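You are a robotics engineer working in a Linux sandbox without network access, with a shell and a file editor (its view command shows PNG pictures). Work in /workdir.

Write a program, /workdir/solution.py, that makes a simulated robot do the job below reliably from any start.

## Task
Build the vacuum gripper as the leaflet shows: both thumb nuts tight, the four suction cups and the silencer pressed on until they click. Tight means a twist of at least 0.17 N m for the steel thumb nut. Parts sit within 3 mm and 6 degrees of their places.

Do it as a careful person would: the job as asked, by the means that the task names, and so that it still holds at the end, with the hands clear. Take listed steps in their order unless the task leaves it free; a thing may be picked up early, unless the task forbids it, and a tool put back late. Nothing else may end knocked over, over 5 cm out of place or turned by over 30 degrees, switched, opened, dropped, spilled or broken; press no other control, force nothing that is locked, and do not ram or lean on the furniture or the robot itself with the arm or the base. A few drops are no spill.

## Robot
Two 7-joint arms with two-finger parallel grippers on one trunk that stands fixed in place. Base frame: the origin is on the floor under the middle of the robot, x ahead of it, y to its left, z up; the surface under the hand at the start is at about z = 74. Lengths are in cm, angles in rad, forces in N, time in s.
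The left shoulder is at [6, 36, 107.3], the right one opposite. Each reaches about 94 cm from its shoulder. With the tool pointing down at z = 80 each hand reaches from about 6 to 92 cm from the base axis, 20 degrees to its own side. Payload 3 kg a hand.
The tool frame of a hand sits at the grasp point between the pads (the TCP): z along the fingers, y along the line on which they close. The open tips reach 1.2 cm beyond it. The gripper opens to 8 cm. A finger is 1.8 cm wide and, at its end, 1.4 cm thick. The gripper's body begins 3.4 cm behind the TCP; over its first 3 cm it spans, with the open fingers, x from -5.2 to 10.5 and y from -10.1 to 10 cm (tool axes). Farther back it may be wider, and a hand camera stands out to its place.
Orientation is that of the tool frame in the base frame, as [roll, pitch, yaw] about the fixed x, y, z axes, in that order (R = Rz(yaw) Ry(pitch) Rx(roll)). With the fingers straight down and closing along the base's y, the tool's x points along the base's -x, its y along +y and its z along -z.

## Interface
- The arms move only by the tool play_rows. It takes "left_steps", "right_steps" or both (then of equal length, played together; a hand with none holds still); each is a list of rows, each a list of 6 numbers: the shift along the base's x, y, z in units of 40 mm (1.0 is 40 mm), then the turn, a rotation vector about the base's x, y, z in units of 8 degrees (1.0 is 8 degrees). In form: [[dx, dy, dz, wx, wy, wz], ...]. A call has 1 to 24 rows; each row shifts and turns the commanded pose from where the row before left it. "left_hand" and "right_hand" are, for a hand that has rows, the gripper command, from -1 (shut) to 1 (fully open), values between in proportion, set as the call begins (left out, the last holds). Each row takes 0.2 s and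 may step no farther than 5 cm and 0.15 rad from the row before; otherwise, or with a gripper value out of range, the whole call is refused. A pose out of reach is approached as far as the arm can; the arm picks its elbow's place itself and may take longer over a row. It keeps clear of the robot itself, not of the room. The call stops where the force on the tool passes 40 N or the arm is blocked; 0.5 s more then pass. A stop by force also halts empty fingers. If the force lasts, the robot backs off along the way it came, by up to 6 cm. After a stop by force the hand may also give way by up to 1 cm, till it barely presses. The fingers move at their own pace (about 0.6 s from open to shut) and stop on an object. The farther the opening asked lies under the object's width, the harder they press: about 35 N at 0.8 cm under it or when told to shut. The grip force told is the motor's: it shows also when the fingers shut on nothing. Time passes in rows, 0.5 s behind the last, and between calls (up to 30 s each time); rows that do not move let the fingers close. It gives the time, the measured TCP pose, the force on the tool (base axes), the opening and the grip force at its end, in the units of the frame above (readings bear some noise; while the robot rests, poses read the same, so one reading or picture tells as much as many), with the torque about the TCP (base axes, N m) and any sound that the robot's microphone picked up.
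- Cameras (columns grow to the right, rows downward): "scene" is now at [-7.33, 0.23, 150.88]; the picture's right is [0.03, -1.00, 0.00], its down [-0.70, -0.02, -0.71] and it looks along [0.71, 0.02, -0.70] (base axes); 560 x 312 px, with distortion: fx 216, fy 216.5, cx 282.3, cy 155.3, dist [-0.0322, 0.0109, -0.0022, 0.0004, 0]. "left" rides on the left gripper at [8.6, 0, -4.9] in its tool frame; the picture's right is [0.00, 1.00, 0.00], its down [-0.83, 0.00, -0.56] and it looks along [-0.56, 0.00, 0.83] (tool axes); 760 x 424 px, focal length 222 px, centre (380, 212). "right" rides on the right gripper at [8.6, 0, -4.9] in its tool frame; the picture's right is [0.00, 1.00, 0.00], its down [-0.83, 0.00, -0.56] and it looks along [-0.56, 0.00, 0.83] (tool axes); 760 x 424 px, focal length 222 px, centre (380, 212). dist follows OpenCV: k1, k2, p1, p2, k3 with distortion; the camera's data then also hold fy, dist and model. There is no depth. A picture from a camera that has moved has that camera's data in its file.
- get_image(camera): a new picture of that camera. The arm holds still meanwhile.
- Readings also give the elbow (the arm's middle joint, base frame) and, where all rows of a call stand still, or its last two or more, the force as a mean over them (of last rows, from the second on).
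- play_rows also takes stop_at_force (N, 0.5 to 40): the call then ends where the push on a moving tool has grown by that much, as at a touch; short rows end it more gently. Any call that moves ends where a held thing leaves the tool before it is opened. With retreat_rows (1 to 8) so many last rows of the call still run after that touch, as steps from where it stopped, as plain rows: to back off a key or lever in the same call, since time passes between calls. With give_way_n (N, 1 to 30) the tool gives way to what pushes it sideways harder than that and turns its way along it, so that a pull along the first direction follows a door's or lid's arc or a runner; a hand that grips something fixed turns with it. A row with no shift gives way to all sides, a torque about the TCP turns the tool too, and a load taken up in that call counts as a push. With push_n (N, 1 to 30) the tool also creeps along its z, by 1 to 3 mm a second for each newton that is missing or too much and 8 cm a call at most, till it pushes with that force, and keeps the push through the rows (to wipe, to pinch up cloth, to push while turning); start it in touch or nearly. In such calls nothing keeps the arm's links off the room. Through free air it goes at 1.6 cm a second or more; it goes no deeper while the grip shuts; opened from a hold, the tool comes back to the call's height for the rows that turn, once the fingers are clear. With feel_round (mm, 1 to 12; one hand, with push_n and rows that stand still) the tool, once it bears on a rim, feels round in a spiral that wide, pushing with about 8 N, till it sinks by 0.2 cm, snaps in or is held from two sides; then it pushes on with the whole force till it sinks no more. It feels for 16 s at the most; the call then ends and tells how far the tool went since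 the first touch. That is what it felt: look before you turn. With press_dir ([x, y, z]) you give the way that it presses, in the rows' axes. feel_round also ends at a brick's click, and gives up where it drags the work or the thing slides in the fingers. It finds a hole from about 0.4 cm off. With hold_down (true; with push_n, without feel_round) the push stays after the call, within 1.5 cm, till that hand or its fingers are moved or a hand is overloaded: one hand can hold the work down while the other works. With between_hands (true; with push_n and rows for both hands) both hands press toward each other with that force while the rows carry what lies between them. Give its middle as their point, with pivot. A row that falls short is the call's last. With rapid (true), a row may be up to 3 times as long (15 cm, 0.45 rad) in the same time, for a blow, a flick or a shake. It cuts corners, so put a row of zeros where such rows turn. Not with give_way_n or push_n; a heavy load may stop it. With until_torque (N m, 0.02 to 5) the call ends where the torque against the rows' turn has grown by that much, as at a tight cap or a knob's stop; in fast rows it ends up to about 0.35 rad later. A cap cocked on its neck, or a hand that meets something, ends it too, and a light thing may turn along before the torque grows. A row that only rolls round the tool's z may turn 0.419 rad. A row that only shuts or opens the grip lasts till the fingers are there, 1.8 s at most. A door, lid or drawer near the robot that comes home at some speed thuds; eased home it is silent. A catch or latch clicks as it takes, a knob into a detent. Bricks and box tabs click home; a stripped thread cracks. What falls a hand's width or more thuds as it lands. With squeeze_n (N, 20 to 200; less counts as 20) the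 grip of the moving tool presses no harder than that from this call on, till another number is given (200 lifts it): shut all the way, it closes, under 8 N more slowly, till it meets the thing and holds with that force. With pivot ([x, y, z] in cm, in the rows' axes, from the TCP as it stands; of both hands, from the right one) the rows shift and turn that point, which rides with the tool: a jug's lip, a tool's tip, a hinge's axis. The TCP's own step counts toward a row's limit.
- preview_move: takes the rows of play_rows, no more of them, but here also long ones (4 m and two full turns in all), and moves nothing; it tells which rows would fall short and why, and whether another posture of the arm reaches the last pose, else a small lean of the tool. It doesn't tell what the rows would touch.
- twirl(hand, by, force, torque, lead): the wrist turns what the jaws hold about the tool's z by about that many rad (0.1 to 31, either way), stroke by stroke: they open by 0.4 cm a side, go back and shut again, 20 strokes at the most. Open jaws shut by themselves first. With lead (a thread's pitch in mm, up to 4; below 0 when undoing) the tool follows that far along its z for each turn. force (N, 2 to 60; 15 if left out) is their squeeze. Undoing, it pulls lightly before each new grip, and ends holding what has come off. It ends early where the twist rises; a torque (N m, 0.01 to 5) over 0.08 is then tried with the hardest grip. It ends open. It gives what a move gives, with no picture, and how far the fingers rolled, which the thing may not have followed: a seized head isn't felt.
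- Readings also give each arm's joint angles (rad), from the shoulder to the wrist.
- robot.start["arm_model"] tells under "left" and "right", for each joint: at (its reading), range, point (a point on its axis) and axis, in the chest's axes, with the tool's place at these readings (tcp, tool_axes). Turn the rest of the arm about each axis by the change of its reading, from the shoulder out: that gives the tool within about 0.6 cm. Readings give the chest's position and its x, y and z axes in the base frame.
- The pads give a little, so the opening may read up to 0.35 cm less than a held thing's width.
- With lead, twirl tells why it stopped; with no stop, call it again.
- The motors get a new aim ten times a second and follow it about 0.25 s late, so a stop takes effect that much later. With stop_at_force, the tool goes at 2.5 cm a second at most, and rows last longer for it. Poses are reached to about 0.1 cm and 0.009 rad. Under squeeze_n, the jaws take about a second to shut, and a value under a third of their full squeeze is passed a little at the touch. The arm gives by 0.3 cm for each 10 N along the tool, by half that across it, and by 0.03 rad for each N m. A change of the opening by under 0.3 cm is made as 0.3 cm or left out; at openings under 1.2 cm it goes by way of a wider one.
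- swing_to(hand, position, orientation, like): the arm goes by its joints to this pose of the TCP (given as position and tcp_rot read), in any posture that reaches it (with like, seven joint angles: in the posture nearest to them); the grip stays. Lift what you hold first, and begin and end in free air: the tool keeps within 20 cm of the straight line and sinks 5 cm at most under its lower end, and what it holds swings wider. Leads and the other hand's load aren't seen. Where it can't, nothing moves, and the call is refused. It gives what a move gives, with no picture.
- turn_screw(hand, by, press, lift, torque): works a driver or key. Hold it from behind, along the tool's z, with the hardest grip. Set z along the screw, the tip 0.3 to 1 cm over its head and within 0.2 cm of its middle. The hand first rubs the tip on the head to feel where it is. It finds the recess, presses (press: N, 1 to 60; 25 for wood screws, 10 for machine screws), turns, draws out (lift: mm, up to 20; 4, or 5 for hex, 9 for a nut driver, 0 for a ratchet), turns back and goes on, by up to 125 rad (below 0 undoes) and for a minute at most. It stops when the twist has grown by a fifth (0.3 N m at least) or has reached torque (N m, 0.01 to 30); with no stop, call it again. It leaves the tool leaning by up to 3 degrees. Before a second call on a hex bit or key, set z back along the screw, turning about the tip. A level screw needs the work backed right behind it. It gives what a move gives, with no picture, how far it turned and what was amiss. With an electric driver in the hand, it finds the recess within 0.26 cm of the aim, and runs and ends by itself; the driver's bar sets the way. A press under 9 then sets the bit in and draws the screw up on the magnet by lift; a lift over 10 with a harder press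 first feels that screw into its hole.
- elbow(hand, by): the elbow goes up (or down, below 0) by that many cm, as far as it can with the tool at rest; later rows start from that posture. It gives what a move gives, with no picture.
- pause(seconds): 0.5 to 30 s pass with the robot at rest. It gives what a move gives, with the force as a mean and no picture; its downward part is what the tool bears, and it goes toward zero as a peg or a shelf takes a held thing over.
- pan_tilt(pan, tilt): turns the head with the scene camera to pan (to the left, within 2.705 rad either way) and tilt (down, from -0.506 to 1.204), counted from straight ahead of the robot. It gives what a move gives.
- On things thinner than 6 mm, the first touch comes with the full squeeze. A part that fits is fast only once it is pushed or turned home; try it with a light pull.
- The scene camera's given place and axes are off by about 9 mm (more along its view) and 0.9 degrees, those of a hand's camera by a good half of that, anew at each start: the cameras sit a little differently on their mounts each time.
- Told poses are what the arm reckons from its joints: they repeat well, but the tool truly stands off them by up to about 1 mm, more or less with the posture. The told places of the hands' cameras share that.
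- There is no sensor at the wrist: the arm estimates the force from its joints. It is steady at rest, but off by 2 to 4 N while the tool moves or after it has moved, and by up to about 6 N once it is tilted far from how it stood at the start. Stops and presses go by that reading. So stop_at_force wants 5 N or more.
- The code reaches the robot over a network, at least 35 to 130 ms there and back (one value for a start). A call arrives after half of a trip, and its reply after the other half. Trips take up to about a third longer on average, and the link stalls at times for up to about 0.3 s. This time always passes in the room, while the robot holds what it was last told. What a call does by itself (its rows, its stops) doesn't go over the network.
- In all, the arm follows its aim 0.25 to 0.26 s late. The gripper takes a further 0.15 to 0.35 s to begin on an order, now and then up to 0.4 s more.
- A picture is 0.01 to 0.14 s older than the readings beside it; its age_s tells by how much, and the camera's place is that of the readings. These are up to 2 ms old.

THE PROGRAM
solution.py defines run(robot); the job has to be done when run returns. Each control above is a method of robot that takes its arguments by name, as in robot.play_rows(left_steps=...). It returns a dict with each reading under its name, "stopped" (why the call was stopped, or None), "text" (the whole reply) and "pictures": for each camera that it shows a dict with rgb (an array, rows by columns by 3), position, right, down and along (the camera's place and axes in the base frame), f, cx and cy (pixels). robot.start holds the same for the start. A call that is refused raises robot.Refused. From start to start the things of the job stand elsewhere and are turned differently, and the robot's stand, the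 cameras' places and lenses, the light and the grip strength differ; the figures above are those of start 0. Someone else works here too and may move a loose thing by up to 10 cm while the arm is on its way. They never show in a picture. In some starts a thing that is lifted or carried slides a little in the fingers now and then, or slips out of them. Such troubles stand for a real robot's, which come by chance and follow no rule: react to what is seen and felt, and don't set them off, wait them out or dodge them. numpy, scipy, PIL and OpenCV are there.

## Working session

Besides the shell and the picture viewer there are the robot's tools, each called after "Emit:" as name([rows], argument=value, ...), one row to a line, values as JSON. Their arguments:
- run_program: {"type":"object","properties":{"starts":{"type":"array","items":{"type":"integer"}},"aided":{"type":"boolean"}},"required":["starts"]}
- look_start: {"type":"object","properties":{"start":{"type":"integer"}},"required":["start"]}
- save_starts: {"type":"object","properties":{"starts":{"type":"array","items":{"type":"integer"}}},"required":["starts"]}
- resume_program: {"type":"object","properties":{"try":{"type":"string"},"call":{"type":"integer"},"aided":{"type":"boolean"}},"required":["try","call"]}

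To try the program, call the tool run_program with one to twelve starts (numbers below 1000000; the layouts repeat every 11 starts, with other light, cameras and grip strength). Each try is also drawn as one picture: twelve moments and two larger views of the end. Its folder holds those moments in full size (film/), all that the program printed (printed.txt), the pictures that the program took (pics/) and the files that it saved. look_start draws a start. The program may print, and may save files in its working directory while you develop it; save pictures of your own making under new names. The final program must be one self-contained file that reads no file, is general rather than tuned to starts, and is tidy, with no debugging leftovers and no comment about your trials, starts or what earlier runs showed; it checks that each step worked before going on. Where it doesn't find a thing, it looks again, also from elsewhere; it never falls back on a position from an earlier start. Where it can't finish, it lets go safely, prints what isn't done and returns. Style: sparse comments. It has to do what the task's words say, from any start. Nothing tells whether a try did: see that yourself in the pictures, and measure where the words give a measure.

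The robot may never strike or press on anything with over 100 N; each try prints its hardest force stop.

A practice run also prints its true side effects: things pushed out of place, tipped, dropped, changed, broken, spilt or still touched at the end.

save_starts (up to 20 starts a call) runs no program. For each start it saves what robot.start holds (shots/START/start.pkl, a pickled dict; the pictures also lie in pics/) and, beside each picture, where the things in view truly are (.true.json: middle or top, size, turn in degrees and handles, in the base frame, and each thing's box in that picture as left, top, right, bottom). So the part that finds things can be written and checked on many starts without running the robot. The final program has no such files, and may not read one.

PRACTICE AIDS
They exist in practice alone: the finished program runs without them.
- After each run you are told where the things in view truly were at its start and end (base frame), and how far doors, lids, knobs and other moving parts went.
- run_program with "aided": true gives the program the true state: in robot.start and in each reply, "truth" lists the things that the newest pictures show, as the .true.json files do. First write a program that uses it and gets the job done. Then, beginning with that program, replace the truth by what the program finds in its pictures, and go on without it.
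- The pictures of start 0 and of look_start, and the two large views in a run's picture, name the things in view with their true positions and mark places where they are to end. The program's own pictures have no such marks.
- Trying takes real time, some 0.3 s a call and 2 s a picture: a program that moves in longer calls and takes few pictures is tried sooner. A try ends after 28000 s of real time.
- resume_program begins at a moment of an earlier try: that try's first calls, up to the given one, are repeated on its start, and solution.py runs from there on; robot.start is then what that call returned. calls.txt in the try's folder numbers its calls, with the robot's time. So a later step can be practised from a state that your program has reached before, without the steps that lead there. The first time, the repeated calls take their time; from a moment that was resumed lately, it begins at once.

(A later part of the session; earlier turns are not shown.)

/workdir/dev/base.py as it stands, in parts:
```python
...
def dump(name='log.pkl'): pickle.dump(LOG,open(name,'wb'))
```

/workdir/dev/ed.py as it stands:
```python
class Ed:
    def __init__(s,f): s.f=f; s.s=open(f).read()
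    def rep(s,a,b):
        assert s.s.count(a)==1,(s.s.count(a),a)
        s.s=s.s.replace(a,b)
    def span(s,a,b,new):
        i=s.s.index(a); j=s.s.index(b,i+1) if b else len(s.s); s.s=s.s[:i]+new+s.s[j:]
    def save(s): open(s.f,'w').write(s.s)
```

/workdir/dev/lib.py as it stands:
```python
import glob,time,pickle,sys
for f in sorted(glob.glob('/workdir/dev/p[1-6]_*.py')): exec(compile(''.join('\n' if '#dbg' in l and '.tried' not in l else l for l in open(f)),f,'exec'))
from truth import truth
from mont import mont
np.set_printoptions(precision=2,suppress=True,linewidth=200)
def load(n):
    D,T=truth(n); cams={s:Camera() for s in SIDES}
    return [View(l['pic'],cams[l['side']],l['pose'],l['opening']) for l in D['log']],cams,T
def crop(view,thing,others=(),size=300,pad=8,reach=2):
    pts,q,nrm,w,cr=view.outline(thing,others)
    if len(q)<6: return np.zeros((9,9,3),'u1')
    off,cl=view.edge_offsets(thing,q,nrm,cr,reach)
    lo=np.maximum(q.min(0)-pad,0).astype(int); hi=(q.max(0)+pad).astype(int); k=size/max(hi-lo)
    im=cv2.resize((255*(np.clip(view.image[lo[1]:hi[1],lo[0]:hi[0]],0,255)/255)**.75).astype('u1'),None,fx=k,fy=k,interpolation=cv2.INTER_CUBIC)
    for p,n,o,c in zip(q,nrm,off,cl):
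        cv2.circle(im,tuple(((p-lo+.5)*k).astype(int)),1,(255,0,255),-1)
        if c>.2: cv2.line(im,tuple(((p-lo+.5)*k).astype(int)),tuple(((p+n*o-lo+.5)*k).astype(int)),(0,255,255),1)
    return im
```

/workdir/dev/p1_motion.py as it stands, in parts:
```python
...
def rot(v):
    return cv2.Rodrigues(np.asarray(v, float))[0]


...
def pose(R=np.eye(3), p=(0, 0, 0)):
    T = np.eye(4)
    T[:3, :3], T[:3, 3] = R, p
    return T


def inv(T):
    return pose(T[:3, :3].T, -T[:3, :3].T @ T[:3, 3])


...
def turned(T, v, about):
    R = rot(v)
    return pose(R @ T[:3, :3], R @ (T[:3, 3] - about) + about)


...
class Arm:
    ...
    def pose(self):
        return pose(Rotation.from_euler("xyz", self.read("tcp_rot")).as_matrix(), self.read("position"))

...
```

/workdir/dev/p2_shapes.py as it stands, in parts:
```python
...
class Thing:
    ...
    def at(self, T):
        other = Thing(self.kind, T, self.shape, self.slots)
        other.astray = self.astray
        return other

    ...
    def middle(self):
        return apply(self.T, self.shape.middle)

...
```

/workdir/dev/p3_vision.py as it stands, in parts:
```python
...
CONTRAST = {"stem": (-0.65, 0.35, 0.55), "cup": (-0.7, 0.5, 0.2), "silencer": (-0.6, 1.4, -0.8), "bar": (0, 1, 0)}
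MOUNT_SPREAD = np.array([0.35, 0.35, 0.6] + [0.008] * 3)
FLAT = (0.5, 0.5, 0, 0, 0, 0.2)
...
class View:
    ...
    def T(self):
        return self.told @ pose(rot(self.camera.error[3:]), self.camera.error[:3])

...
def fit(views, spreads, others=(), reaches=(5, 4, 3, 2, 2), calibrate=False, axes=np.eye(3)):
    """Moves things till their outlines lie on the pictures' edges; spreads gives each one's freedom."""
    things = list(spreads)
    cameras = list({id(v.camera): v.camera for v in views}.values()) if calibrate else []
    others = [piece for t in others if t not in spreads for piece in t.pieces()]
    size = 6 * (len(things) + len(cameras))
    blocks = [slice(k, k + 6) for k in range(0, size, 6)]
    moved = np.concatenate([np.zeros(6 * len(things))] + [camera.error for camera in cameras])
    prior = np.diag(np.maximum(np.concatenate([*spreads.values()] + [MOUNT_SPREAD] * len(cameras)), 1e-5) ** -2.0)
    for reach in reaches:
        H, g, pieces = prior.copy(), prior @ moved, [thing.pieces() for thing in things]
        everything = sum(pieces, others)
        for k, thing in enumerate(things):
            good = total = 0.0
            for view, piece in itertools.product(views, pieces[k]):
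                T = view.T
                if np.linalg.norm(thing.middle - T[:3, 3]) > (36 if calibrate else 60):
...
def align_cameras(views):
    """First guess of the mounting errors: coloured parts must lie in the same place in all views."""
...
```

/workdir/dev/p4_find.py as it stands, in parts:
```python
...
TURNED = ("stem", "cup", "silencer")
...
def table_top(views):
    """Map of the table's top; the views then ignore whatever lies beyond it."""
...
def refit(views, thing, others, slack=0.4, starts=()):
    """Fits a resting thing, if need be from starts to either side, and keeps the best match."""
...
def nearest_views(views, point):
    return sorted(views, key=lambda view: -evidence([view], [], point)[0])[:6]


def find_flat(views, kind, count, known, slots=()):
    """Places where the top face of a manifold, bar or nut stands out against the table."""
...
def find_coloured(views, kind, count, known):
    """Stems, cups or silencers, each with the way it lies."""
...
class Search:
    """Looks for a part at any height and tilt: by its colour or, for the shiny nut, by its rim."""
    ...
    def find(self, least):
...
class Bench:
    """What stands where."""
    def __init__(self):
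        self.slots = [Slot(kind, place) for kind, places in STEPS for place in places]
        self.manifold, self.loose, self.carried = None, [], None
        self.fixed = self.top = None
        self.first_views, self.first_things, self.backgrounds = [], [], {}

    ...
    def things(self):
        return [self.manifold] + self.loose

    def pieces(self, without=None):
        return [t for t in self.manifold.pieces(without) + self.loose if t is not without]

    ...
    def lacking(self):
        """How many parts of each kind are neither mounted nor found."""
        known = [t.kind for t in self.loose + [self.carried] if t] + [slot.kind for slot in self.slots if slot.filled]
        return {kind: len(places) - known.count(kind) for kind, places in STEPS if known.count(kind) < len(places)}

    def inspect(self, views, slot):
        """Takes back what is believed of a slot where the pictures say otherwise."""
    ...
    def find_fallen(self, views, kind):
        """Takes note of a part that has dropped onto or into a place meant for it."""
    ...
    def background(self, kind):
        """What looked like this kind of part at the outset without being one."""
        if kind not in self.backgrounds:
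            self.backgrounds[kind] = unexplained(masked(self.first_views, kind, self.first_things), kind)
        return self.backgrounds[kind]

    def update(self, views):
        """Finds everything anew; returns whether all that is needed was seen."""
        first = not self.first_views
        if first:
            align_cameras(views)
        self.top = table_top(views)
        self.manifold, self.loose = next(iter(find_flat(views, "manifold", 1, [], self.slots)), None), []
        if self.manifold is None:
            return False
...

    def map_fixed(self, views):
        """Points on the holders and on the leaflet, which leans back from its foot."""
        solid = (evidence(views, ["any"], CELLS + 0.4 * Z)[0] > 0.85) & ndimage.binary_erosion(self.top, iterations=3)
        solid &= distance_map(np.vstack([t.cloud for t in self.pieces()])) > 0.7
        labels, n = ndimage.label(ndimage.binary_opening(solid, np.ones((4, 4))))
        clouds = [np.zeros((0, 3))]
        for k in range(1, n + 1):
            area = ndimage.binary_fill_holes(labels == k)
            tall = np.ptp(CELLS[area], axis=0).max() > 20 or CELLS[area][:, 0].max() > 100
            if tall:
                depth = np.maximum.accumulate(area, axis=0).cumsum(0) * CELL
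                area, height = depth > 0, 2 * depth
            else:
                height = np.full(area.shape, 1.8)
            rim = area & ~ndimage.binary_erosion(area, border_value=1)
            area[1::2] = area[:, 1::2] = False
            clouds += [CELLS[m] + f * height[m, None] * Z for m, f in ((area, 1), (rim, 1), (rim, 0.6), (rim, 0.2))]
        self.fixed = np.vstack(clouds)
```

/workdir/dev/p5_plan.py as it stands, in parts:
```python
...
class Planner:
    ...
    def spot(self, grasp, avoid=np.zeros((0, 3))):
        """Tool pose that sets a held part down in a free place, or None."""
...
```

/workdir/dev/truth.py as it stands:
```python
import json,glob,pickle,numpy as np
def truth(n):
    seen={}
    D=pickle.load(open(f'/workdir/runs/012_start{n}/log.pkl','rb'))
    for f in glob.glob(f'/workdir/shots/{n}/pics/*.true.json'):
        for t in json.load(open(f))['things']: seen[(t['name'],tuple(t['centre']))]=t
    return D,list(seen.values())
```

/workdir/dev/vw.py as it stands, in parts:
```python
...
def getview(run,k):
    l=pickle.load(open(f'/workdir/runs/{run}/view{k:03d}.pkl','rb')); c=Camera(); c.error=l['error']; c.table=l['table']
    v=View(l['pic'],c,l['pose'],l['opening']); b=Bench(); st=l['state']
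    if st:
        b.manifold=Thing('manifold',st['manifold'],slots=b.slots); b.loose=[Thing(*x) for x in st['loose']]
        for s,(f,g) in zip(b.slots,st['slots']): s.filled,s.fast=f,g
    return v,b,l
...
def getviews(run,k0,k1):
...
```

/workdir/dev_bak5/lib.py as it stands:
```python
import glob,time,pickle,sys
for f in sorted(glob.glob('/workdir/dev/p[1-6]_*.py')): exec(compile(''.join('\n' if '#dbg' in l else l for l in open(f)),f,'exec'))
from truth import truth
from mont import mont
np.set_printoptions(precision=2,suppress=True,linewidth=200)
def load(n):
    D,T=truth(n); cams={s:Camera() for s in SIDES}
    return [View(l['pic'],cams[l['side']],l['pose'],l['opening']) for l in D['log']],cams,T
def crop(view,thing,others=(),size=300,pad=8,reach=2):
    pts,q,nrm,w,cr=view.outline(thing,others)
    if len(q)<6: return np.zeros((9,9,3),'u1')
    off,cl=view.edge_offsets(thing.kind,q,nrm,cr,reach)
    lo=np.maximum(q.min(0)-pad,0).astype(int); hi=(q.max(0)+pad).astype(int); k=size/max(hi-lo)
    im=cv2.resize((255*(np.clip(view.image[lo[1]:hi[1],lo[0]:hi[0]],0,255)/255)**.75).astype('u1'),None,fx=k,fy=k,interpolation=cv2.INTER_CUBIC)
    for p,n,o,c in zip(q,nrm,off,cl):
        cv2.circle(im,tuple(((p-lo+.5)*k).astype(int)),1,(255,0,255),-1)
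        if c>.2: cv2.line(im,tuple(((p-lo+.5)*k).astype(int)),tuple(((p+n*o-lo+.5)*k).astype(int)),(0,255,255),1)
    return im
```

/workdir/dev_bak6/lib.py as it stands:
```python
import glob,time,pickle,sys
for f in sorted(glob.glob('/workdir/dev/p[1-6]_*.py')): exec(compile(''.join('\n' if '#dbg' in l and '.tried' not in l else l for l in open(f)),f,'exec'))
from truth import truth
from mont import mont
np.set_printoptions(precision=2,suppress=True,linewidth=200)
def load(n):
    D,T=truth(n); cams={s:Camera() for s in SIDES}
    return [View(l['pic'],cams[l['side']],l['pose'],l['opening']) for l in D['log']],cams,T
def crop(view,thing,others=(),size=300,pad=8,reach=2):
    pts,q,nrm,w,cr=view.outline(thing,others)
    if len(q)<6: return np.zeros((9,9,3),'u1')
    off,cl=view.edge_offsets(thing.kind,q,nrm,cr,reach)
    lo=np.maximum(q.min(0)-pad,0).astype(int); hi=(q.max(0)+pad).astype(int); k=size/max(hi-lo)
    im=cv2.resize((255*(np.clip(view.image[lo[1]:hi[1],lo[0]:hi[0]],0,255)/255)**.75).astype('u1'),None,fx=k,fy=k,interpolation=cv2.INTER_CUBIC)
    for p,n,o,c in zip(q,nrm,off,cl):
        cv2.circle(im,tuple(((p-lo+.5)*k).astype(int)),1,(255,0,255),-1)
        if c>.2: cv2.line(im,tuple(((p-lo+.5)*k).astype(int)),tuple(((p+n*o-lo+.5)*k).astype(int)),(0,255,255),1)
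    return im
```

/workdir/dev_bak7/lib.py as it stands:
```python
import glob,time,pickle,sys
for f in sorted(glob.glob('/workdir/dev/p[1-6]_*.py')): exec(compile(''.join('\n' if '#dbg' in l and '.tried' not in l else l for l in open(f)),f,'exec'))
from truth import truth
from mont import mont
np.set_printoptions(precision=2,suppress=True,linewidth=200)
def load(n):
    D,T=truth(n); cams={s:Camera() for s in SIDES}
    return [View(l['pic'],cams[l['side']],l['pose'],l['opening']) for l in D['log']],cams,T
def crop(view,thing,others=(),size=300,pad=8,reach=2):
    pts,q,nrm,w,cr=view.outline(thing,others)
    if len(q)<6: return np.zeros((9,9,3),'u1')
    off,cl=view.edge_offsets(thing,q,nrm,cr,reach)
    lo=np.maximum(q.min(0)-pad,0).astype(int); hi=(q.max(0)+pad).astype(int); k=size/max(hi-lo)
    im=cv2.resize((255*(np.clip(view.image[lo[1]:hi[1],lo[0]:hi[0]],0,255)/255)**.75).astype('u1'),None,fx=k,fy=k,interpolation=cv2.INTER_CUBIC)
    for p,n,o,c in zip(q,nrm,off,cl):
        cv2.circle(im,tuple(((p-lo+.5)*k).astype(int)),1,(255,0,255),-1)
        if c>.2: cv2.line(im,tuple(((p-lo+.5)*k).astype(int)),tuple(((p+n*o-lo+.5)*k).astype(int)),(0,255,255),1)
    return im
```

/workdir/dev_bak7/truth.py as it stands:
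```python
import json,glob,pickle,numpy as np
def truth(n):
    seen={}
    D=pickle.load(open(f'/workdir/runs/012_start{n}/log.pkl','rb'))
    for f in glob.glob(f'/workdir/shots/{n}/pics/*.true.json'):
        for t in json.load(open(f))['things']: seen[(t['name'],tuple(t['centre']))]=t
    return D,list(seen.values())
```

View /workdir/pics/vw.png

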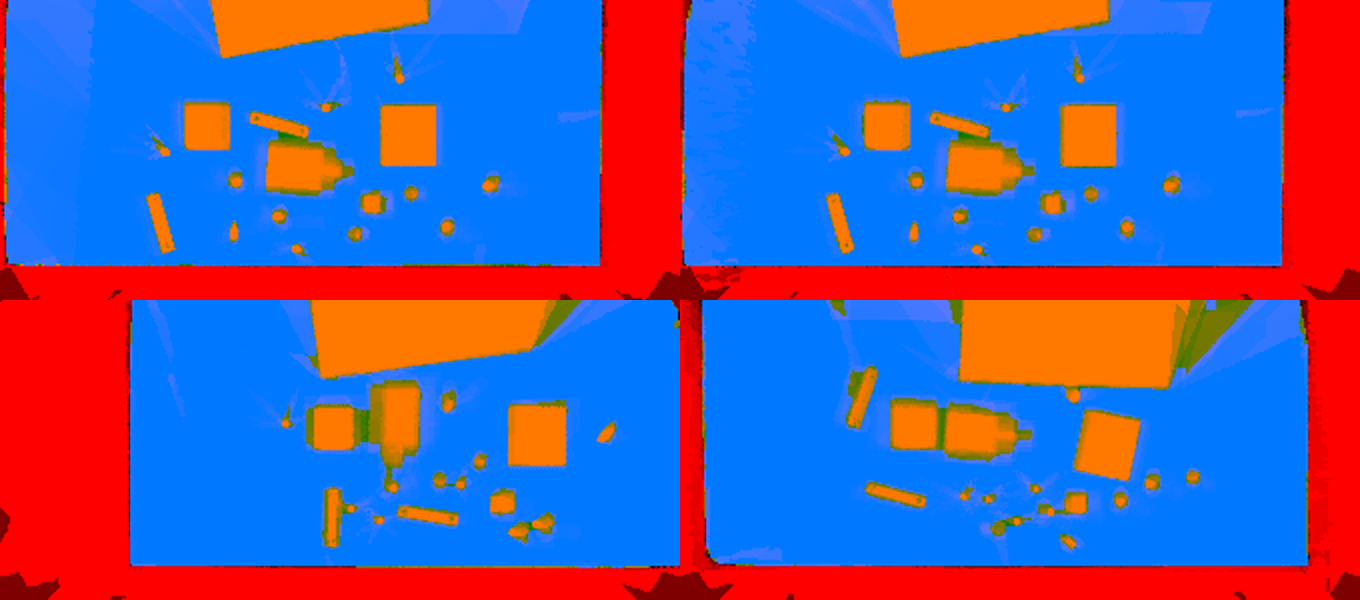

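```bash
cd /workdir/dev; export OMP_NUM_THREADS=1; cat > d13.py <<'E'
from vw import *
import lib
run=sys.argv[1]
vs,b,l=getviews(run,1,12)
cams=[vs[0].camera,vs[1].camera]
G=lib.__dict__
_fit=G['fit']; _al=G['align_cameras']
np.set_printoptions(precision=3)
def pr(t): print(t,cams[0].error,cams[1].error,flush=True)
def fit2(views,spreads,*a,**k):
    _fit(views,spreads,*a,**k)
    if k.get('calibrate'): pr('cal'); print('    ',' '.join(f"{t.kind[:3]}{t.middle[:2].round(1)}{'' if t.upright else 'L'}{t.support:.2f}" for t in spreads))
def al(v): _al(v); pr('align')
G['fit']=fit2; G['align_cameras']=al
b=Bench(); print(b.update(vs), b.lacking())
print(' '.join(f"{t.kind[:3]}{t.middle[:2].round(1)}{'' if t.upright else 'L'}{t.support:.2f}" for t in b.things()))
E
python d13.py 025_start33 > /tmp/a.txt & python d13.py 025_start22 > /tmp/b.txt; wait; cat /tmp/a.txt; echo; cat /tmp/b.txt
```

```text
align [ 0.043  0.06   0.109 -0.004 -0.01   0.007] [ 0.495 -0.225 -0.941 -0.021  0.007  0.002]
cal [-0.104  0.322  0.027  0.001 -0.005  0.005] [-0.17   0.009 -0.067  0.     0.003 -0.002]
     man[73.6  6.5]0.76 bar[63.1 35.4]0.97 bar[82.7 12.2]0.90
cal [-0.094  0.317  0.04   0.001 -0.005  0.004] [ 0.122  0.011 -0.186 -0.001 -0.003 -0.005]
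     man[73.6  6.5]0.75 bar[63.1 35.4]0.97 bar[82.7 12.2]0.90 ste[77.2 34.6]0.93 ste[86.2  2.7]0.90 ste[58.1  8.5]0.72
cal [-0.096  0.318  0.04   0.001 -0.005  0.005] [ 0.216  0.068 -0.136  0.002 -0.005 -0.006]
     man[73.6  6.5]0.83 bar[63.1 35.4]0.96 bar[82.7 12.2]0.91 ste[77.2 34.6]0.93 ste[86.2  2.7]0.92 ste[58.1  8.5]0.72 nut[ 68.3 -14.8]L0.40 nut[79.  23.1]0.41
cal [-0.11   0.318  0.049  0.001 -0.005  0.005] [ 0.477  0.003 -0.266 -0.003 -0.013 -0.01 ]
     man[73.6  6.5]0.83 bar[63.2 35.3]0.97 bar[82.7 12.2]0.90 ste[77.3 34.6]0.93 ste[86.2  2.7]0.86 ste[58.1  8.5]0.73 nut[ 68.4 -14.7]L0.42 nut[79.  23.1]0.41 cup[71.4 20.5]0.93 cup[64.5 12.3]0.93 cup[ 70.4 -30. ]0.40
cal [-0.121  0.314  0.043  0.001 -0.004  0.005] [ 0.505 -0.003 -0.193 -0.001 -0.014 -0.01 ]
     man[73.6  6.5]0.84 bar[63.2 35.4]0.97 bar[82.7 12.2]0.90 ste[77.3 34.6]0.93 ste[86.2  2.7]0.86 ste[58.1  8.5]0.71 nut[ 68.4 -14.8]L0.40 nut[79.  23.1]0.41 cup[71.4 20.5]0.93 cup[64.5 12.3]0.94 cup[ 70.3 -29.9]0.41 sil[61.7 20.9]L0.88
cal [-0.123  0.318  0.039  0.001 -0.004  0.006] [ 0.291  0.084  0.048  0.007 -0.009 -0.008]
     man[73.6  6.5]0.75 bar[63.2 35.4]0.97 bar[82.7 12.2]0.90 ste[77.3 34.6]0.92 cup[71.4 20.5]0.93 cup[64.5 12.3]0.93 sil[61.7 20.9]L0.88 ste[86.2  2.7]0.90 ste[58.1  8.6]0.71
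cal [-0.123  0.317  0.04   0.001 -0.004  0.006] [ 0.299  0.054  0.039  0.005 -0.009 -0.008]
     man[73.6  6.5]0.75 bar[63.2 35.4]0.97 bar[82.7 12.2]0.90 ste[77.3 34.6]0.92 cup[71.4 20.5]0.93 cup[64.5 12.3]0.92 sil[61.7 20.9]L0.88 ste[86.2  2.7]0.91 ste[58.1  8.6]0.71
cal [-0.124  0.319  0.04   0.001 -0.004  0.006] [ 0.293  0.053  0.054  0.006 -0.009 -0.008]
     man[73.6  6.5]0.75 bar[63.2 35.4]0.97 bar[82.7 12.2]0.90 ste[77.3 34.6]0.93 cup[71.4 20.5]0.92 cup[64.5 12.3]0.93 sil[61.7 20.9]L0.88 ste[86.2  2.7]0.91 ste[58.1  8.6]0.71
False {'stem': 1, 'nut': 2, 'cup': 2}
man[73.6  6.6]0.84 bar[63.2 35.4]0.96 bar[82.7 12.2]0.91 ste[77.2 34.6]0.93 cup[71.4 20.5]0.92 cup[64.5 12.3]0.76 sil[61.7 20.9]L0.88 ste[86.2  2.7]0.68 ste[58.1  8.5]0.53

align [-0.008 -0.395  0.098 -0.017 -0.007 -0.003] [ 0.395 -0.057 -0.779 -0.016  0.004  0.007]
cal [-0.205 -0.239  0.078 -0.013  0.001 -0.006] [-0.116  0.094  0.02   0.003  0.002 -0.   ]
     man[73.5  6.5]0.73 bar[63.1 35.4]0.97 bar[82.7 12.1]0.92
cal [-0.198 -0.239  0.096 -0.013  0.001 -0.007] [ 0.415  0.178 -0.017  0.001 -0.011 -0.002]
     man[73.5  6.5]0.77 bar[63.1 35.4]0.97 bar[82.7 12.1]0.92 ste[77.2 34.5]0.95 ste[86.1  2.7]0.90 ste[58.   8.5]0.65
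cal [-0.201 -0.244  0.091 -0.013  0.001 -0.006] [ 0.519  0.149  0.008  0.    -0.01  -0.001]
     man[73.5  6.5]0.84 bar[63.1 35.4]0.97 bar[82.7 12.1]0.92 ste[77.2 34.5]0.95 ste[86.1  2.6]0.90 ste[58.   8.5]0.64 nut[ 68.6 -14.8]L0.61 nut[60.9 -3.7]0.54
cal [-0.205 -0.244  0.108 -0.013  0.001 -0.006] [ 0.584  0.135 -0.109 -0.003 -0.011 -0.001]
     man[73.5  6.5]0.84 bar[63.1 35.4]0.96 bar[82.6 12.1]0.92 ste[77.2 34.5]0.95 ste[86.1  2.6]0.91 ste[58.   8.5]0.66 nut[ 68.7 -14.8]L0.64 nut[60.9 -3.7]0.53 cup[64.4 12.2]0.94 cup[71.3 20.4]0.93 cup[ 62.4 -21.5]0.53
cal [-0.207 -0.243  0.107 -0.013  0.001 -0.006] [ 0.614  0.121 -0.195 -0.004 -0.011 -0.001]
     man[73.5  6.5]0.84 bar[63.1 35.4]0.96 bar[82.6 12.1]0.92 ste[77.2 34.5]0.95 ste[86.1  2.6]0.94 ste[58.   8.5]0.65 nut[ 68.7 -14.8]L0.64 nut[60.9 -3.7]0.58 cup[64.4 12.2]0.94 cup[71.3 20.4]0.93 cup[ 62.4 -21.4]0.54 sil[61.6 20.8]L0.88
cal [-0.202 -0.236  0.101 -0.013  0.001 -0.006] [ 0.225  0.133 -0.129 -0.002 -0.005  0.003]
     man[73.5  6.5]0.84 bar[63.1 35.4]0.97 bar[82.7 12.1]0.92 ste[77.2 34.5]0.95 ste[86.1  2.6]0.93 cup[64.4 12.2]0.94 cup[71.3 20.4]0.93 sil[61.6 20.8]L0.88 ste[58.   8.5]0.64
cal [-0.195 -0.232  0.101 -0.013  0.    -0.006] [ 0.463  0.169 -0.138 -0.001 -0.008  0.001]
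     man[73.5  6.5]0.84 bar[63.1 35.4]0.97 bar[82.7 12.1]0.92 ste[77.2 34.5]0.95 ste[86.1  2.6]0.93 cup[64.4 12.2]0.94 cup[71.3 20.4]0.93 sil[61.6 20.8]L0.88 ste[58.   8.5]0.65 nut[ 68.6 -14.8]L0.63 nut[60.9 -4.3]L0.51
cal [-0.208 -0.239  0.108 -0.013  0.001 -0.006] [ 0.55   0.198 -0.265 -0.002 -0.008  0.001]
     man[73.5  6.5]0.84 bar[63.1 35.4]0.96 bar[82.6 12.1]0.92 ste[77.2 34.5]0.95 ste[86.1  2.6]0.94 cup[64.4 12.2]0.93 cup[71.3 20.4]0.93 sil[61.6 20.8]L0.88 ste[58.   8.5]0.67 nut[ 68.7 -14.8]L0.64 nut[60.9 -4.2]L0.59 cup[ 62.4 -21.5]0.59
False {'stem': 1, 'cup': 1}
man[73.5  6.5]0.82 bar[63.1 35.4]0.96 bar[82.7 12.1]0.92 ste[77.2 34.5]0.95 ste[86.1  2.6]0.77 cup[64.4 12.2]0.77 cup[71.3 20.4]0.93 sil[61.6 20.8]L0.88 ste[58.   8.5]0.59 nut[ 68.7 -14.8]L0.64 nut[60.9 -4.2]L0.64 cup[ 62.3 -21.5]0.59
```

```bash
cd /workdir/dev; export OMP_NUM_THREADS=1; cat > d14.py <<'E'
from vw import *
import lib
G=lib.__dict__
np.set_printoptions(precision=3)
for run in sys.argv[1:]:
    vs,b,l=getviews(run,1,12)
    cams=[vs[0].camera,vs[1].camera]
    print(run,'told',[ (inv(v.hand)@v.told)[:3,3] for v in vs[:2]])
    align_cameras(vs); print('align',cams[0].error,cams[1].error)
    table_top(vs); b=Bench()
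    b.manifold=find_flat(vs,'manifold',1,[],b.slots)[0]
    for kind in ("bar", "stem", "nut", "cup", "silencer"):
        b.loose+=(find_coloured if kind in TURNED else find_flat)(vs,kind,b.lacking()[kind],b.pieces())
    def pr(t): print(t,cams[0].error,cams[1].error); print('    ',' '.join(f"{t.kind[:3]}{t.middle[:2].round(1)}{'' if t.upright else 'L'}{t.support:.2f}" for t in b.things()),flush=True)
    pr('found')
    for k in range(3):
        fit(vs,{t:FLAT for t in b.things()},reaches=(6,5,3,2,2),calibrate=True); pr('cal')
E
python d14.py 025_start33 > /tmp/a.txt & python d14.py 025_start22 > /tmp/b.txt; wait; cat /tmp/a.txt; echo; cat /tmp/b.txt; python - <<'E'
import pickle,glob,numpy as np
np.set_printoptions(precision=3,suppress=True)
for d in sorted(glob.glob('/workdir/runs/02[0-4]_start*')):
    fs=sorted(glob.glob(d+'/view*.pkl'))
    if len(fs)<26: continue
    e={}
    for f in fs[12:40]:
        l=pickle.load(open(f,'rb')); e[l['side']]=l['error']
    print(d[-11:],e.get('left'),e.get('right'))
E
```

```text
025_start33 told [array([ 8.59 ,  0.047, -4.89 ]), array([ 8.52 ,  0.066, -4.803])]
align [ 0.043  0.06   0.109 -0.004 -0.01   0.007] [ 0.495 -0.225 -0.941 -0.021  0.007  0.002]
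found [ 0.043  0.06   0.109 -0.004 -0.01   0.007] [ 0.495 -0.225 -0.941 -0.021  0.007  0.002]
     man[73.5  6.6]0.69 bar[63.2 35.2]0.84 bar[82.7 12.1]0.71 ste[77.3 34.6]0.86 ste[86.2  2.7]0.80 ste[58.   8.6]0.72 ste[ 92.  -12.1]0.69 nut[ 68.9 -14.5]L0.80 nut[60.9 -4. ]0.60 cup[64.4 12.4]0.79 cup[71.3 20.5]0.77 cup[ 62.4 -21.4]0.72 cup[ 70.6 -29.7]0.85 sil[61.7 20.9]L0.77
cal [-0.113  0.327  0.028  0.002 -0.005  0.006] [ 0.51   0.259 -1.152 -0.009  0.007  0.002]
     man[73.6  6.5]0.93 bar[63.2 35.4]0.97 bar[82.7 12.1]0.90 ste[77.3 34.6]0.93 ste[86.2  2.7]0.93 ste[58.1  8.5]0.89 ste[ 92.  -12.2]0.93 nut[ 68.9 -14.5]L0.72 nut[61.  -3.7]0.87 cup[64.5 12.3]0.93 cup[71.4 20.5]0.94 cup[ 62.4 -21.4]0.89 cup[ 70.6 -29.7]0.95 sil[61.7 20.9]L0.89
cal [-0.108  0.332  0.026  0.002 -0.005  0.005] [ 0.511  0.268 -1.156 -0.009  0.007  0.002]
     man[73.6  6.5]0.94 bar[63.2 35.4]0.97 bar[82.7 12.1]0.90 ste[77.3 34.6]0.92 ste[86.2  2.7]0.93 ste[58.1  8.5]0.90 ste[ 92.  -12.2]0.94 nut[ 68.9 -14.5]L0.71 nut[61.  -3.7]0.90 cup[64.5 12.3]0.94 cup[71.4 20.5]0.93 cup[ 62.4 -21.4]0.89 cup[ 70.6 -29.7]0.95 sil[61.7 20.9]L0.87
cal [-0.107  0.333  0.026  0.002 -0.005  0.005] [ 0.509  0.268 -1.155 -0.009  0.007  0.002]
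     man[73.6  6.5]0.94 bar[63.2 35.4]0.97 bar[82.7 12.1]0.90 ste[77.3 34.6]0.92 ste[86.2  2.7]0.93 ste[58.1  8.5]0.90 ste[ 92.  -12.2]0.94 nut[ 68.9 -14.5]L0.71 nut[61.  -3.7]0.89 cup[64.5 12.3]0.94 cup[71.4 20.5]0.93 cup[ 62.4 -21.4]0.90 cup[ 70.6 -29.7]0.95 sil[61.7 20.9]L0.87

025_start22 told [array([ 8.66 ,  0.014, -4.93 ]), array([ 8.62 ,  0.111, -4.83 ])]
align [-0.008 -0.395  0.098 -0.017 -0.007 -0.003] [ 0.395 -0.057 -0.779 -0.016  0.004  0.007]
found [-0.008 -0.395  0.098 -0.017 -0.007 -0.003] [ 0.395 -0.057 -0.779 -0.016  0.004  0.007]
     man[73.4  6.5]0.79 bar[63.1 35.3]0.87 bar[82.6 12. ]0.87 ste[77.3 34.5]0.95 ste[86.1  2.5]0.86 ste[ 91.9 -12.2]0.75 ste[57.9  8.6]0.69 nut[ 68.8 -14.5]L0.81 nut[60.8 -3.9]0.70 cup[64.4 12.3]0.86 cup[71.2 20.4]0.79 cup[ 70.5 -29.7]0.72 cup[ 62.3 -21.3]0.71 sil[61.6 20.9]L0.83
cal [-0.199 -0.242  0.094 -0.013  0.001 -0.006] [ 0.19   0.369 -0.899 -0.005  0.011  0.01 ]
     man[73.5  6.5]0.95 bar[63.1 35.4]0.96 bar[82.7 12.1]0.92 ste[77.2 34.5]0.95 ste[86.1  2.6]0.94 ste[ 92.  -12.2]0.90 ste[58.   8.5]0.86 nut[ 68.8 -14.6]L0.70 nut[60.9 -3.7]0.92 cup[64.4 12.2]0.94 cup[71.3 20.4]0.93 cup[ 70.5 -29.7]0.92 cup[ 62.3 -21.4]0.89 sil[61.6 20.8]L0.88
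cal [-0.2   -0.242  0.094 -0.013  0.001 -0.006] [ 0.183  0.378 -0.902 -0.005  0.011  0.009]
     man[73.5  6.5]0.95 bar[63.1 35.4]0.97 bar[82.7 12.1]0.92 ste[77.2 34.5]0.95 ste[86.1  2.6]0.95 ste[ 92.  -12.2]0.89 ste[58.   8.5]0.87 nut[ 68.8 -14.6]L0.68 nut[60.9 -3.7]0.92 cup[64.4 12.2]0.94 cup[71.3 20.4]0.93 cup[ 70.5 -29.7]0.92 cup[ 62.3 -21.4]0.91 sil[61.6 20.8]L0.88
cal [-0.199 -0.242  0.094 -0.013  0.001 -0.006] [ 0.185  0.381 -0.9   -0.005  0.011  0.009]
     man[73.5  6.5]0.95 bar[63.1 35.4]0.96 bar[82.7 12.1]0.92 ste[77.2 34.5]0.95 ste[86.1  2.6]0.95 ste[ 92.  -12.2]0.89 ste[58.   8.5]0.87 nut[ 68.8 -14.6]L0.69 nut[60.9 -3.7]0.92 cup[64.4 12.2]0.94 cup[71.3 20.4]0.93 cup[ 70.5 -29.7]0.92 cup[ 62.3 -21.4]0.90 sil[61.6 20.8]L0.88
/020_start0 [ 0.284 -0.103 -0.252 -0.002  0.01  -0.001] [ 0.199  0.022 -0.171  0.002  0.005  0.004]
/020_start2 [ 0.555  0.024  0.584 -0.003 -0.005  0.003] [-0.283  0.269  0.236  0.005  0.003  0.002]
/020_start6 [ 0.046  0.302 -0.504 -0.007  0.006  0.013] [-0.014 -0.251 -0.182  0.002  0.007 -0.006]
/020_start7 [-0.097 -0.298  0.189  0.009  0.005 -0.003] [-0.05   0.079 -0.78   0.008  0.004 -0.009]
/021_start1 [ 0.044 -0.234  0.378 -0.001  0.005  0.007] [ 0.297  0.132  0.404 -0.004 -0.008  0.007]
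/021_start3 [ 0.31  -0.221  0.295  0.006  0.005  0.012] [ 0.183  0.035  0.524  0.005 -0.003 -0.002]
/021_start5 [ 0.127  0.353  0.43   0.    -0.005  0.003] [-0.026  0.37   0.347 -0.001  0.005  0.006]
/021_start8 [ 0.177  0.195 -0.773  0.003  0.004 -0.   ] [-0.414 -0.283 -0.048  0.001 -0.001  0.007]
022_start10 [-0.535  0.558 -0.141 -0.001  0.005  0.004] [-0.147 -0.231 -0.294 -0.009  0.003 -0.003]
022_start15 [-0.189  0.034  0.19   0.011  0.007 -0.002] [-0.235 -0.003 -0.597 -0.013 -0.002  0.011]
022_start17 [ 0.305  0.142 -0.355  0.001  0.001  0.005] [ 0.175 -0.398 -0.341  0.006  0.     0.006]
/022_start9 [-0.206  0.28  -0.176  0.004 -0.002 -0.001] [-0.057  0.332 -1.439  0.005 -0.003  0.009]
023_start10 [-0.541  0.577 -0.148 -0.001  0.005  0.004] [-0.154 -0.232 -0.282 -0.008  0.004 -0.004]
023_start12 [ 0.128 -0.199  0.519 -0.004 -0.003  0.012] [ 0.529  0.063  0.526  0.002 -0.001  0.004]
023_start14 [-0.079 -0.215 -0.494 -0.007 -0.006  0.002] [-0.223  0.233 -0.216 -0.008  0.007 -0.005]
/023_start9 [-0.189  0.254 -0.193  0.003 -0.002 -0.002] [-0.046  0.334 -1.44   0.005 -0.004  0.008]
024_start10 [-0.533  0.565 -0.144 -0.001  0.005  0.004] [-0.142 -0.237 -0.279 -0.008  0.003 -0.003]
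024_start12 [ 0.131 -0.201  0.517 -0.004 -0.003  0.011] [ 0.532  0.046  0.525  0.001 -0.001  0.004]
024_start14 [-0.077 -0.215 -0.492 -0.007 -0.006  0.002] [-0.218  0.226 -0.213 -0.009  0.007 -0.004]
/024_start9 [-0.218  0.24  -0.213  0.002 -0.001 -0.002] [-0.048  0.339 -1.44   0.005 -0.004  0.009]
```

```bash
cd /workdir/dev; export OMP_NUM_THREADS=1
python - <<'E'
from ed import Ed
e=Ed('p3_vision.py')
e.rep("    moved = np.concatenate([np.zeros(6 * len(things))] + [camera.error for camera in cameras])\n","    moved = np.zeros(size)\n")
e.rep("MOUNT_SPREAD = np.array([0.35, 0.35, 0.6] + [0.008] * 3)","MOUNT_SPREAD = np.array([0.35, 0.35, 0.7] + [0.008] * 3)")
e.save()
e=Ed('p4_find.py')
e.span('''    def update(self, views):''','''    def map_fixed''','''    def find_manifold(self, views):
        self.manifold, self.loose = next(iter(find_flat(views, "manifold", 1, [], self.slots)), None), []
        return self.manifold

    def find_resting(self, views):
        for kind in ("bar", "stem", "nut", "cup", "silencer"):
            if kind in self.lacking():
                finder = find_coloured if kind in TURNED else find_flat
                self.loose += finder(views, kind, self.lacking()[kind], self.pieces())

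    def calibrate(self, views):
        """Finds the things and fits the cameras' mounts to them, by turns, till the cameras stay put."""
        for _ in range(4):
            if self.find_manifold(views):
                self.find_resting(views)
                before = np.array([view.camera.error for view in views])
                fit(views, {t: FLAT for t in self.things()}, reaches=(7, 6, 5, 4, 3, 2, 2), calibrate=True)
                if abs((before - [view.camera.error for view in views]) / MOUNT_SPREAD).max() < 0.6:
                    break

    def update(self, views):
        """Finds everything anew; returns whether all that is needed was seen."""
        if not self.calibrated:
            align_cameras(views)
        self.top = table_top(views)
        if not self.calibrated:
            self.calibrate(views)
        if not self.find_manifold(views):
            return False
        clamped = any(slot.kind == "nut" and slot.fast for slot in self.slots)
        for slot in self.slots:
            if slot.filled and not (clamped and slot.kind in ("stem", "bar")):
                self.inspect(nearest_views(views, self.manifold.middle), slot)
        for least in (0.7, 0.4):
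            self.find_resting(views)
            for thing in self.things():
                refit(nearest_views(views, thing.middle), thing, self.things())
            self.loose = [t for t in self.loose if t.support > least]
            for kind in self.lacking() if self.first_views else []:
                self.find_fallen(views, kind)
                if kind in self.lacking():
                    self.loose += Search(views, kind, self.pieces(), self.background(kind)).find(least)
            if not self.lacking():
                break
        self.calibrated = self.calibrated or sum(t.support > 0.8 for t in self.things()) >= 10
        if self.calibrated and not self.first_views:
            self.first_views, self.first_things = list(views), [t.at(t.T) for t in self.pieces()]
        self.map_fixed(views)
        return self.calibrated and not self.lacking()

''')
e.rep("        self.fixed = self.top = None\n","        self.fixed, self.top, self.calibrated = None, None, False\n")
e.save()
E
cat > t11.py <<'E'
from vw import *
import lib,os
np.set_printoptions(precision=2)
runs=sorted(glob.glob('/workdir/runs/025_start*')); runs=[r.split('/')[-1] for r in runs]
def summary(b):
    th=b.things() if b.manifold else []
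    return f"lack{b.lacking()} cal{b.calibrated} low:"+' '.join(f"{t.kind[:3]}{t.middle[:2].round(0)}{t.support:.2f}" for t in th if t.support<0.8)+' L:'+' '.join(t.kind[:3]+'!'*t.astray for t in th if not t.upright or t.astray)
if __name__=='__main__':
  for run in runs[int(sys.argv[1])::2]:
    vs,_,_=getviews(run,1,12); b=Bench(); t0=time.time(); b.update(vs)
    print(run,'%.0fs'%(time.time()-t0),vs[0].camera.error*[1,1,1,100,100,100],vs[1].camera.error*[1,1,1,100,100,100],summary(b),flush=True)
    pickle.dump(([v.camera.error for v in vs[:2]],[(t.kind,t.T) for t in b.things()]),open(f'/tmp/ref_{run}.pkl','wb'))
E
python t11.py 0 > /tmp/a.txt & python t11.py 1 > /tmp/b.txt; wait; sort /tmp/a.txt /tmp/b.txt
```

```text
Still running in the background as job /tmp/bash_jobs.1000/6f6a9e846ad7 (pid 7885).
```

```bash
cat /tmp/bash_jobs.1000/6f6a9e846ad7/stdout /tmp/bash_jobs.1000/6f6a9e846ad7/stderr
```

```text
025_start22 82s [-0.2  -0.25  0.1  -1.36  0.06 -0.63] [ 0.16  0.34 -0.94 -0.76  1.16  0.97] lack{} calTrue low: L:sil
025_start23 98s [-0.49 -0.12  0.41  0.82  0.09 -0.86] [-0.14  0.07  0.5  -0.49  0.3   0.18] lack{} calTrue low: L:sil
025_start24 60s [ 0.11  0.17  0.74 -0.37 -0.54 -0.32] [ 0.13 -0.15  0.05  0.31  0.07  0.17] lack{} calTrue low: L:sil
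025_start25 122s [-0.61 -0.11  0.04  0.31  0.13 -0.43] [ 0.14  0.34 -1.24  0.83  0.41 -0.32] lack{} calTrue low:nut[ 86. -38.]0.76 L:sil
025_start26 59s [-0.02  0.66 -0.55 -0.1  -0.97  0.23] [ 0.27 -0.38  0.5   0.38 -0.22 -0.76] lack{} calTrue low: L:sil
025_start27 121s [ 0.2   0.54 -0.41 -0.38 -0.49  0.22] [ 0.39  0.07  0.14 -0.09 -0.36 -0.74] lack{} calTrue low:nut[ 90. -39.]0.61 L:sil
025_start28 89s [-0.12  0.21 -0.59 -0.51  0.04  0.87] [-0.17  0.11  0.54  0.62  0.41 -0.76] lack{} calTrue low: L:cup sil
025_start29 134s [ 0.75 -0.03 -0.94 -1.08  0.31  1.36] [-0.13 -0.24  0.1  -0.7   0.19  0.04] lack{} calTrue low:cup[ 88. -11.]0.78 nut[ 72. -34.]0.70 L:cup sil
025_start30 88s [ 0.26 -0.34  0.16  0.1   0.58  0.27] [ 0.26  0.14 -0.82 -0.35  0.23  0.55] lack{} calTrue low: L:cup sil
025_start31 66s [ 0.69 -0.71 -0.21 -0.28  0.64  0.27] [-0.22 -0.43 -0.58  1.51  0.97  1.56] lack{} calTrue low: L:sil
025_start32 122s [-0.56  0.6  -0.07  0.11 -0.45  0.1 ] [-0.   -0.11 -0.14  0.08 -0.23 -0.31] lack{} calTrue low: L:sil
025_start33 141s [-0.11  0.34  0.03  0.2  -0.49  0.57] [ 0.49  0.23 -1.2  -1.11  0.79  0.14] lack{} calTrue low: L:sil
```

```bash
cd /workdir/dev; export OMP_NUM_THREADS=1; cat > t12.py <<'E'
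from t11 import *
for run in runs:
    vs,_,_=getviews(run,1,12); errs,th=pickle.load(open(f'/tmp/ref_{run}.pkl','rb'))
    vs[0].camera.error,vs[1].camera.error=errs; table_top(vs); th=[Thing(*x) for x in th]; out=[]
    for t in th:
        if t.kind=='nut':
            near=nearest_views(vs,t.middle); oth=[x for x in th if x is not t]
            a=t.at(t.T); b=t.at(turned(t.T,np.pi*X,t.middle)); refit(near,a,oth); refit(near,b,oth)
            out.append(f"{t.middle[:2].round(0)} {a.support:.2f}/{b.support:.2f}")
    print(run,*out)
# close views
import re
for d in sorted(glob.glob('/workdir/runs/02[134]_start*')):
    run=d.split('/')[-1]; out=[]
    for line in open(d+'/trace.txt'):
        m=re.match(r'\[\d+ v(\d+) .*take nut',line)
        if m and len(out)<4:
            v,b,l=getview(run,int(m.group(1)))
            t=min([t for t in b.loose if t.kind=='nut'] or [None],key=lambda t:t and np.linalg.norm((t.middle-v.hand[:3,3])[:2]))
            if t is None or abs(t.T[2,2])<0.99: continue
            oth=[x for x in b.pieces() if x is not t]
            a=t.at(t.T); c=t.at(turned(t.T,np.pi*X,t.middle)); refit([v],a,oth); refit([v],c,oth)
            out.append(f"{'U' if t.upright else 'D'} {a.support:.2f}/{c.support:.2f}")
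    print(run,*out)
E
cat > t13.py <<'E'
from t11 import *
rng=np.random.default_rng(int(sys.argv[1]))
for run in runs[int(sys.argv[1])%2::2]:
    vs,_,_=getviews(run,1,12); errs,th=pickle.load(open(f'/tmp/ref_{run}.pkl','rb')); th=[Thing(*x) for x in th]
    new=[rng.choice([-1,1],6)*rng.uniform(1,2.2,6)*[.35,.35,.75,.007,.007,.007] for _ in range(2)]
    E=lambda e:pose(rot(e[3:]),e[:3])
    for k,v in enumerate(vs): v.told=v.told@E(errs[k%2])@inv(E(new[k%2]))
    b=Bench(); t0=time.time(); b.update(vs)
    d=[min(np.linalg.norm(t.middle-u.middle) for u in th if u.kind==t.kind) for t in b.things()] if b.manifold else [9]
    print(run,'%.0fs'%(time.time()-t0),new[0][:3],new[1][:3],'resid',abs(np.array([v.camera.error for v in vs[:2]])-new)[:,:3].max().round(2),'maxd %.2f'%max(d),summary(b),flush=True)
E
(python t13.py 0 > /tmp/a.txt 2>&1 &) ; timeout 500 python t12.py; (python t13.py 1 > /tmp/b.txt 2>&1 &)
```

```text
025_start22 [ 69. -15.] 0.98/0.63 [61. -4.] 0.93/0.51
025_start23 [70. 28.] 0.98/0.50 [ 89. -20.] 0.85/0.49
025_start24 [ 58. -27.] 0.92/0.53 [ 72. -45.] 0.82/0.56
025_start25 [ 74. -16.] 0.97/0.67 [ 86. -38.] 0.76/0.55
025_start26 [ 70. -16.] 0.98/0.60 [ 60. -26.] 0.94/0.52
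025_start27 [79. -7.] 0.94/0.47 [ 90. -39.] 0.61/0.47
025_start28 [89. 12.] 0.97/0.46 [ 61. -19.] 0.96/0.55
025_start29 [62.  5.] 0.92/0.48 [ 72. -34.] 0.69/0.50
025_start30 [ 79. -12.] 0.97/0.54 [ 66. -22.] 0.98/0.59
025_start31 [ 71. -20.] 0.98/0.59 [ 75. -28.] 0.98/0.58
025_start32 [ 64. -11.] 0.96/0.59 [89. 10.] 0.88/0.49
025_start33 [ 69. -15.] 0.98/0.68 [61. -4.] 0.95/0.50
021_start1 U 0.91/0.76 U 0.92/0.80 U 0.92/0.77
021_start3 U 0.90/0.74 U 0.92/0.77 U 0.92/0.75
021_start5 U 0.92/0.37 U 0.83/0.64 U 0.89/0.78 U 0.92/0.75
021_start8 U 0.92/0.76 U 0.92/0.75
023_start10 U 0.71/0.40 U 0.92/0.90 U 0.75/0.40
023_start12 U 0.92/0.49 U 0.86/0.68
023_start14 U 0.92/0.60 U 0.92/0.59
023_start9 U 0.90/0.75 U 0.91/0.77
024_start10 U 0.79/0.31 D 0.69/0.72
024_start12 U 0.92/0.54 U 0.87/0.48 U 0.86/0.48 U 0.85/0.51
024_start14 U 0.92/0.63 U 0.82/0.55 U 0.85/0.56 U 0.87/0.55
024_start9 U 0.92/0.73 D 0.91/0.58
```

```bash
sleep 560; cat /tmp/a.txt /tmp/b.txt
```

```text
025_start22 150s [0.36 0.69 1.57] [ 0.71  0.36 -1.41] resid 0.0 maxd 0.01 lack{} calTrue low: L:sil
025_start24 61s [-0.4  -0.63 -1.33] [ 0.64  0.51 -0.87] resid 0.0 maxd 0.01 lack{} calTrue low: L:sil
025_start26 222s [-0.5  -0.59  1.04] [-0.39  0.7  -1.46] resid 0.01 maxd 0.00 lack{'silencer': 1} calTrue low: L:
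025_start28 123s [ 0.68 -0.45  0.8 ] [0.43 0.75 1.08] resid 0.06 maxd 0.01 lack{} calTrue low: L:cup sil
025_start23 227s [-0.75  0.48  1.13] [-0.49 -0.68  1.02] resid 0.0 maxd 0.01 lack{} calTrue low: L:sil
025_start25 278s [ 0.47 -0.55  1.63] [ 0.57 -0.4   1.31] resid 0.02 maxd 0.04 lack{'silencer': 1} calTrue low:nut[ 86. -38.]0.76 L:
```

```bash
cd /workdir/dev; export OMP_NUM_THREADS=1; pkill -f t13.py; cat /tmp/a.txt /tmp/b.txt | cut -c1-150; cat > t14.py <<'E'
from t11 import *
import lib
G=lib.__dict__
rng=np.random.default_rng(0)
run=sys.argv[1]
vs,_,_=getviews(run,1,12); errs,th=pickle.load(open(f'/tmp/ref_{run}.pkl','rb')); th=[Thing(*x) for x in th]
true=[t for t in th if t.kind=='silencer'][0]; known=[t for t in th if t is not true]
print('true',true.middle,true.axis)
_id=G['identify']
def idn(views,kind,spot,known):
    t=_id(views,kind,spot,known); print('   spot',spot[:2],'->',t.middle,t.axis,'%.2f %.2f'%(t.support,t.score)); return t
G['identify']=idn
for k in range(5):
    for v,e in zip(vs,errs): v.camera.error=e+rng.normal(size=6)*MOUNT_SPREAD*0.04*(k>0)
    if k==0: table_top(vs)
    print(k,len(find_coloured(vs,'silencer',1,known)),flush=True)
E
python t14.py 025_start26 > /tmp/a.txt 2>&1 & python t14.py 025_start25 > /tmp/b.txt 2>&1; wait; cat /tmp/a.txt /tmp/b.txt
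```

```text
025_start22 150s [0.36 0.69 1.57] [ 0.71  0.36 -1.41] resid 0.0 maxd 0.01 lack{} calTrue low: L:sil
025_start24 61s [-0.4  -0.63 -1.33] [ 0.64  0.51 -0.87] resid 0.0 maxd 0.01 lack{} calTrue low: L:sil
025_start26 222s [-0.5  -0.59  1.04] [-0.39  0.7  -1.46] resid 0.01 maxd 0.00 lack{'silencer': 1} calTrue low: L:
025_start28 123s [ 0.68 -0.45  0.8 ] [0.43 0.75 1.08] resid 0.06 maxd 0.01 lack{} calTrue low: L:cup sil
025_start23 227s [-0.75  0.48  1.13] [-0.49 -0.68  1.02] resid 0.0 maxd 0.01 lack{} calTrue low: L:sil
025_start25 278s [ 0.47 -0.55  1.63] [ 0.57 -0.4   1.31] resid 0.02 maxd 0.04 lack{'silencer': 1} calTrue low:nut[ 86. -38.]0.76 L:
true [80.92  1.12 74.75] [-0.82 -0.57  0.  ]
   spot [82.  2.] -> [80.92  1.12 74.75] [-0.82 -0.57  0.  ] 0.90 0.79
0 1
   spot [82.  2.] -> [80.92  1.12 74.75] [-0.82 -0.57  0.  ] 0.89 0.79
1 1
   spot [82.  2.] -> [80.92  1.11 74.75] [-0.82 -0.57  0.  ] 0.90 0.79
2 1
   spot [82.  2.] -> [80.91  1.12 74.75] [-0.82 -0.57  0.  ] 0.89 0.80
3 1
   spot [82.  2.] -> [80.92  1.12 74.75] [-0.82 -0.57  0.  ] 0.89 0.79
4 1
true [ 79.25 -14.8   74.75] [ 0.2  -0.98  0.  ]
   spot [ 79.2 -13.6] -> [ 79.26 -14.8   74.75] [ 0.19 -0.98  0.  ] 0.86 0.80
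0 1
   spot [ 79.2 -13.6] -> [ 79.26 -14.8   74.75] [ 0.19 -0.98  0.  ] 0.86 0.80
1 1
   spot [ 79.2 -13.6] -> [ 79.25 -14.8   74.75] [ 0.19 -0.98  0.  ] 0.86 0.80
2 1
   spot [ 79.2 -13.2] -> [ 79.27 -14.81  74.75] [ 0.19 -0.98  0.  ] 0.85 0.79
3 1
   spot [ 79.2 -14.4] -> [ 79.24 -14.81  74.75] [ 0.21 -0.98  0.  ] 0.85 0.79
4 1
```

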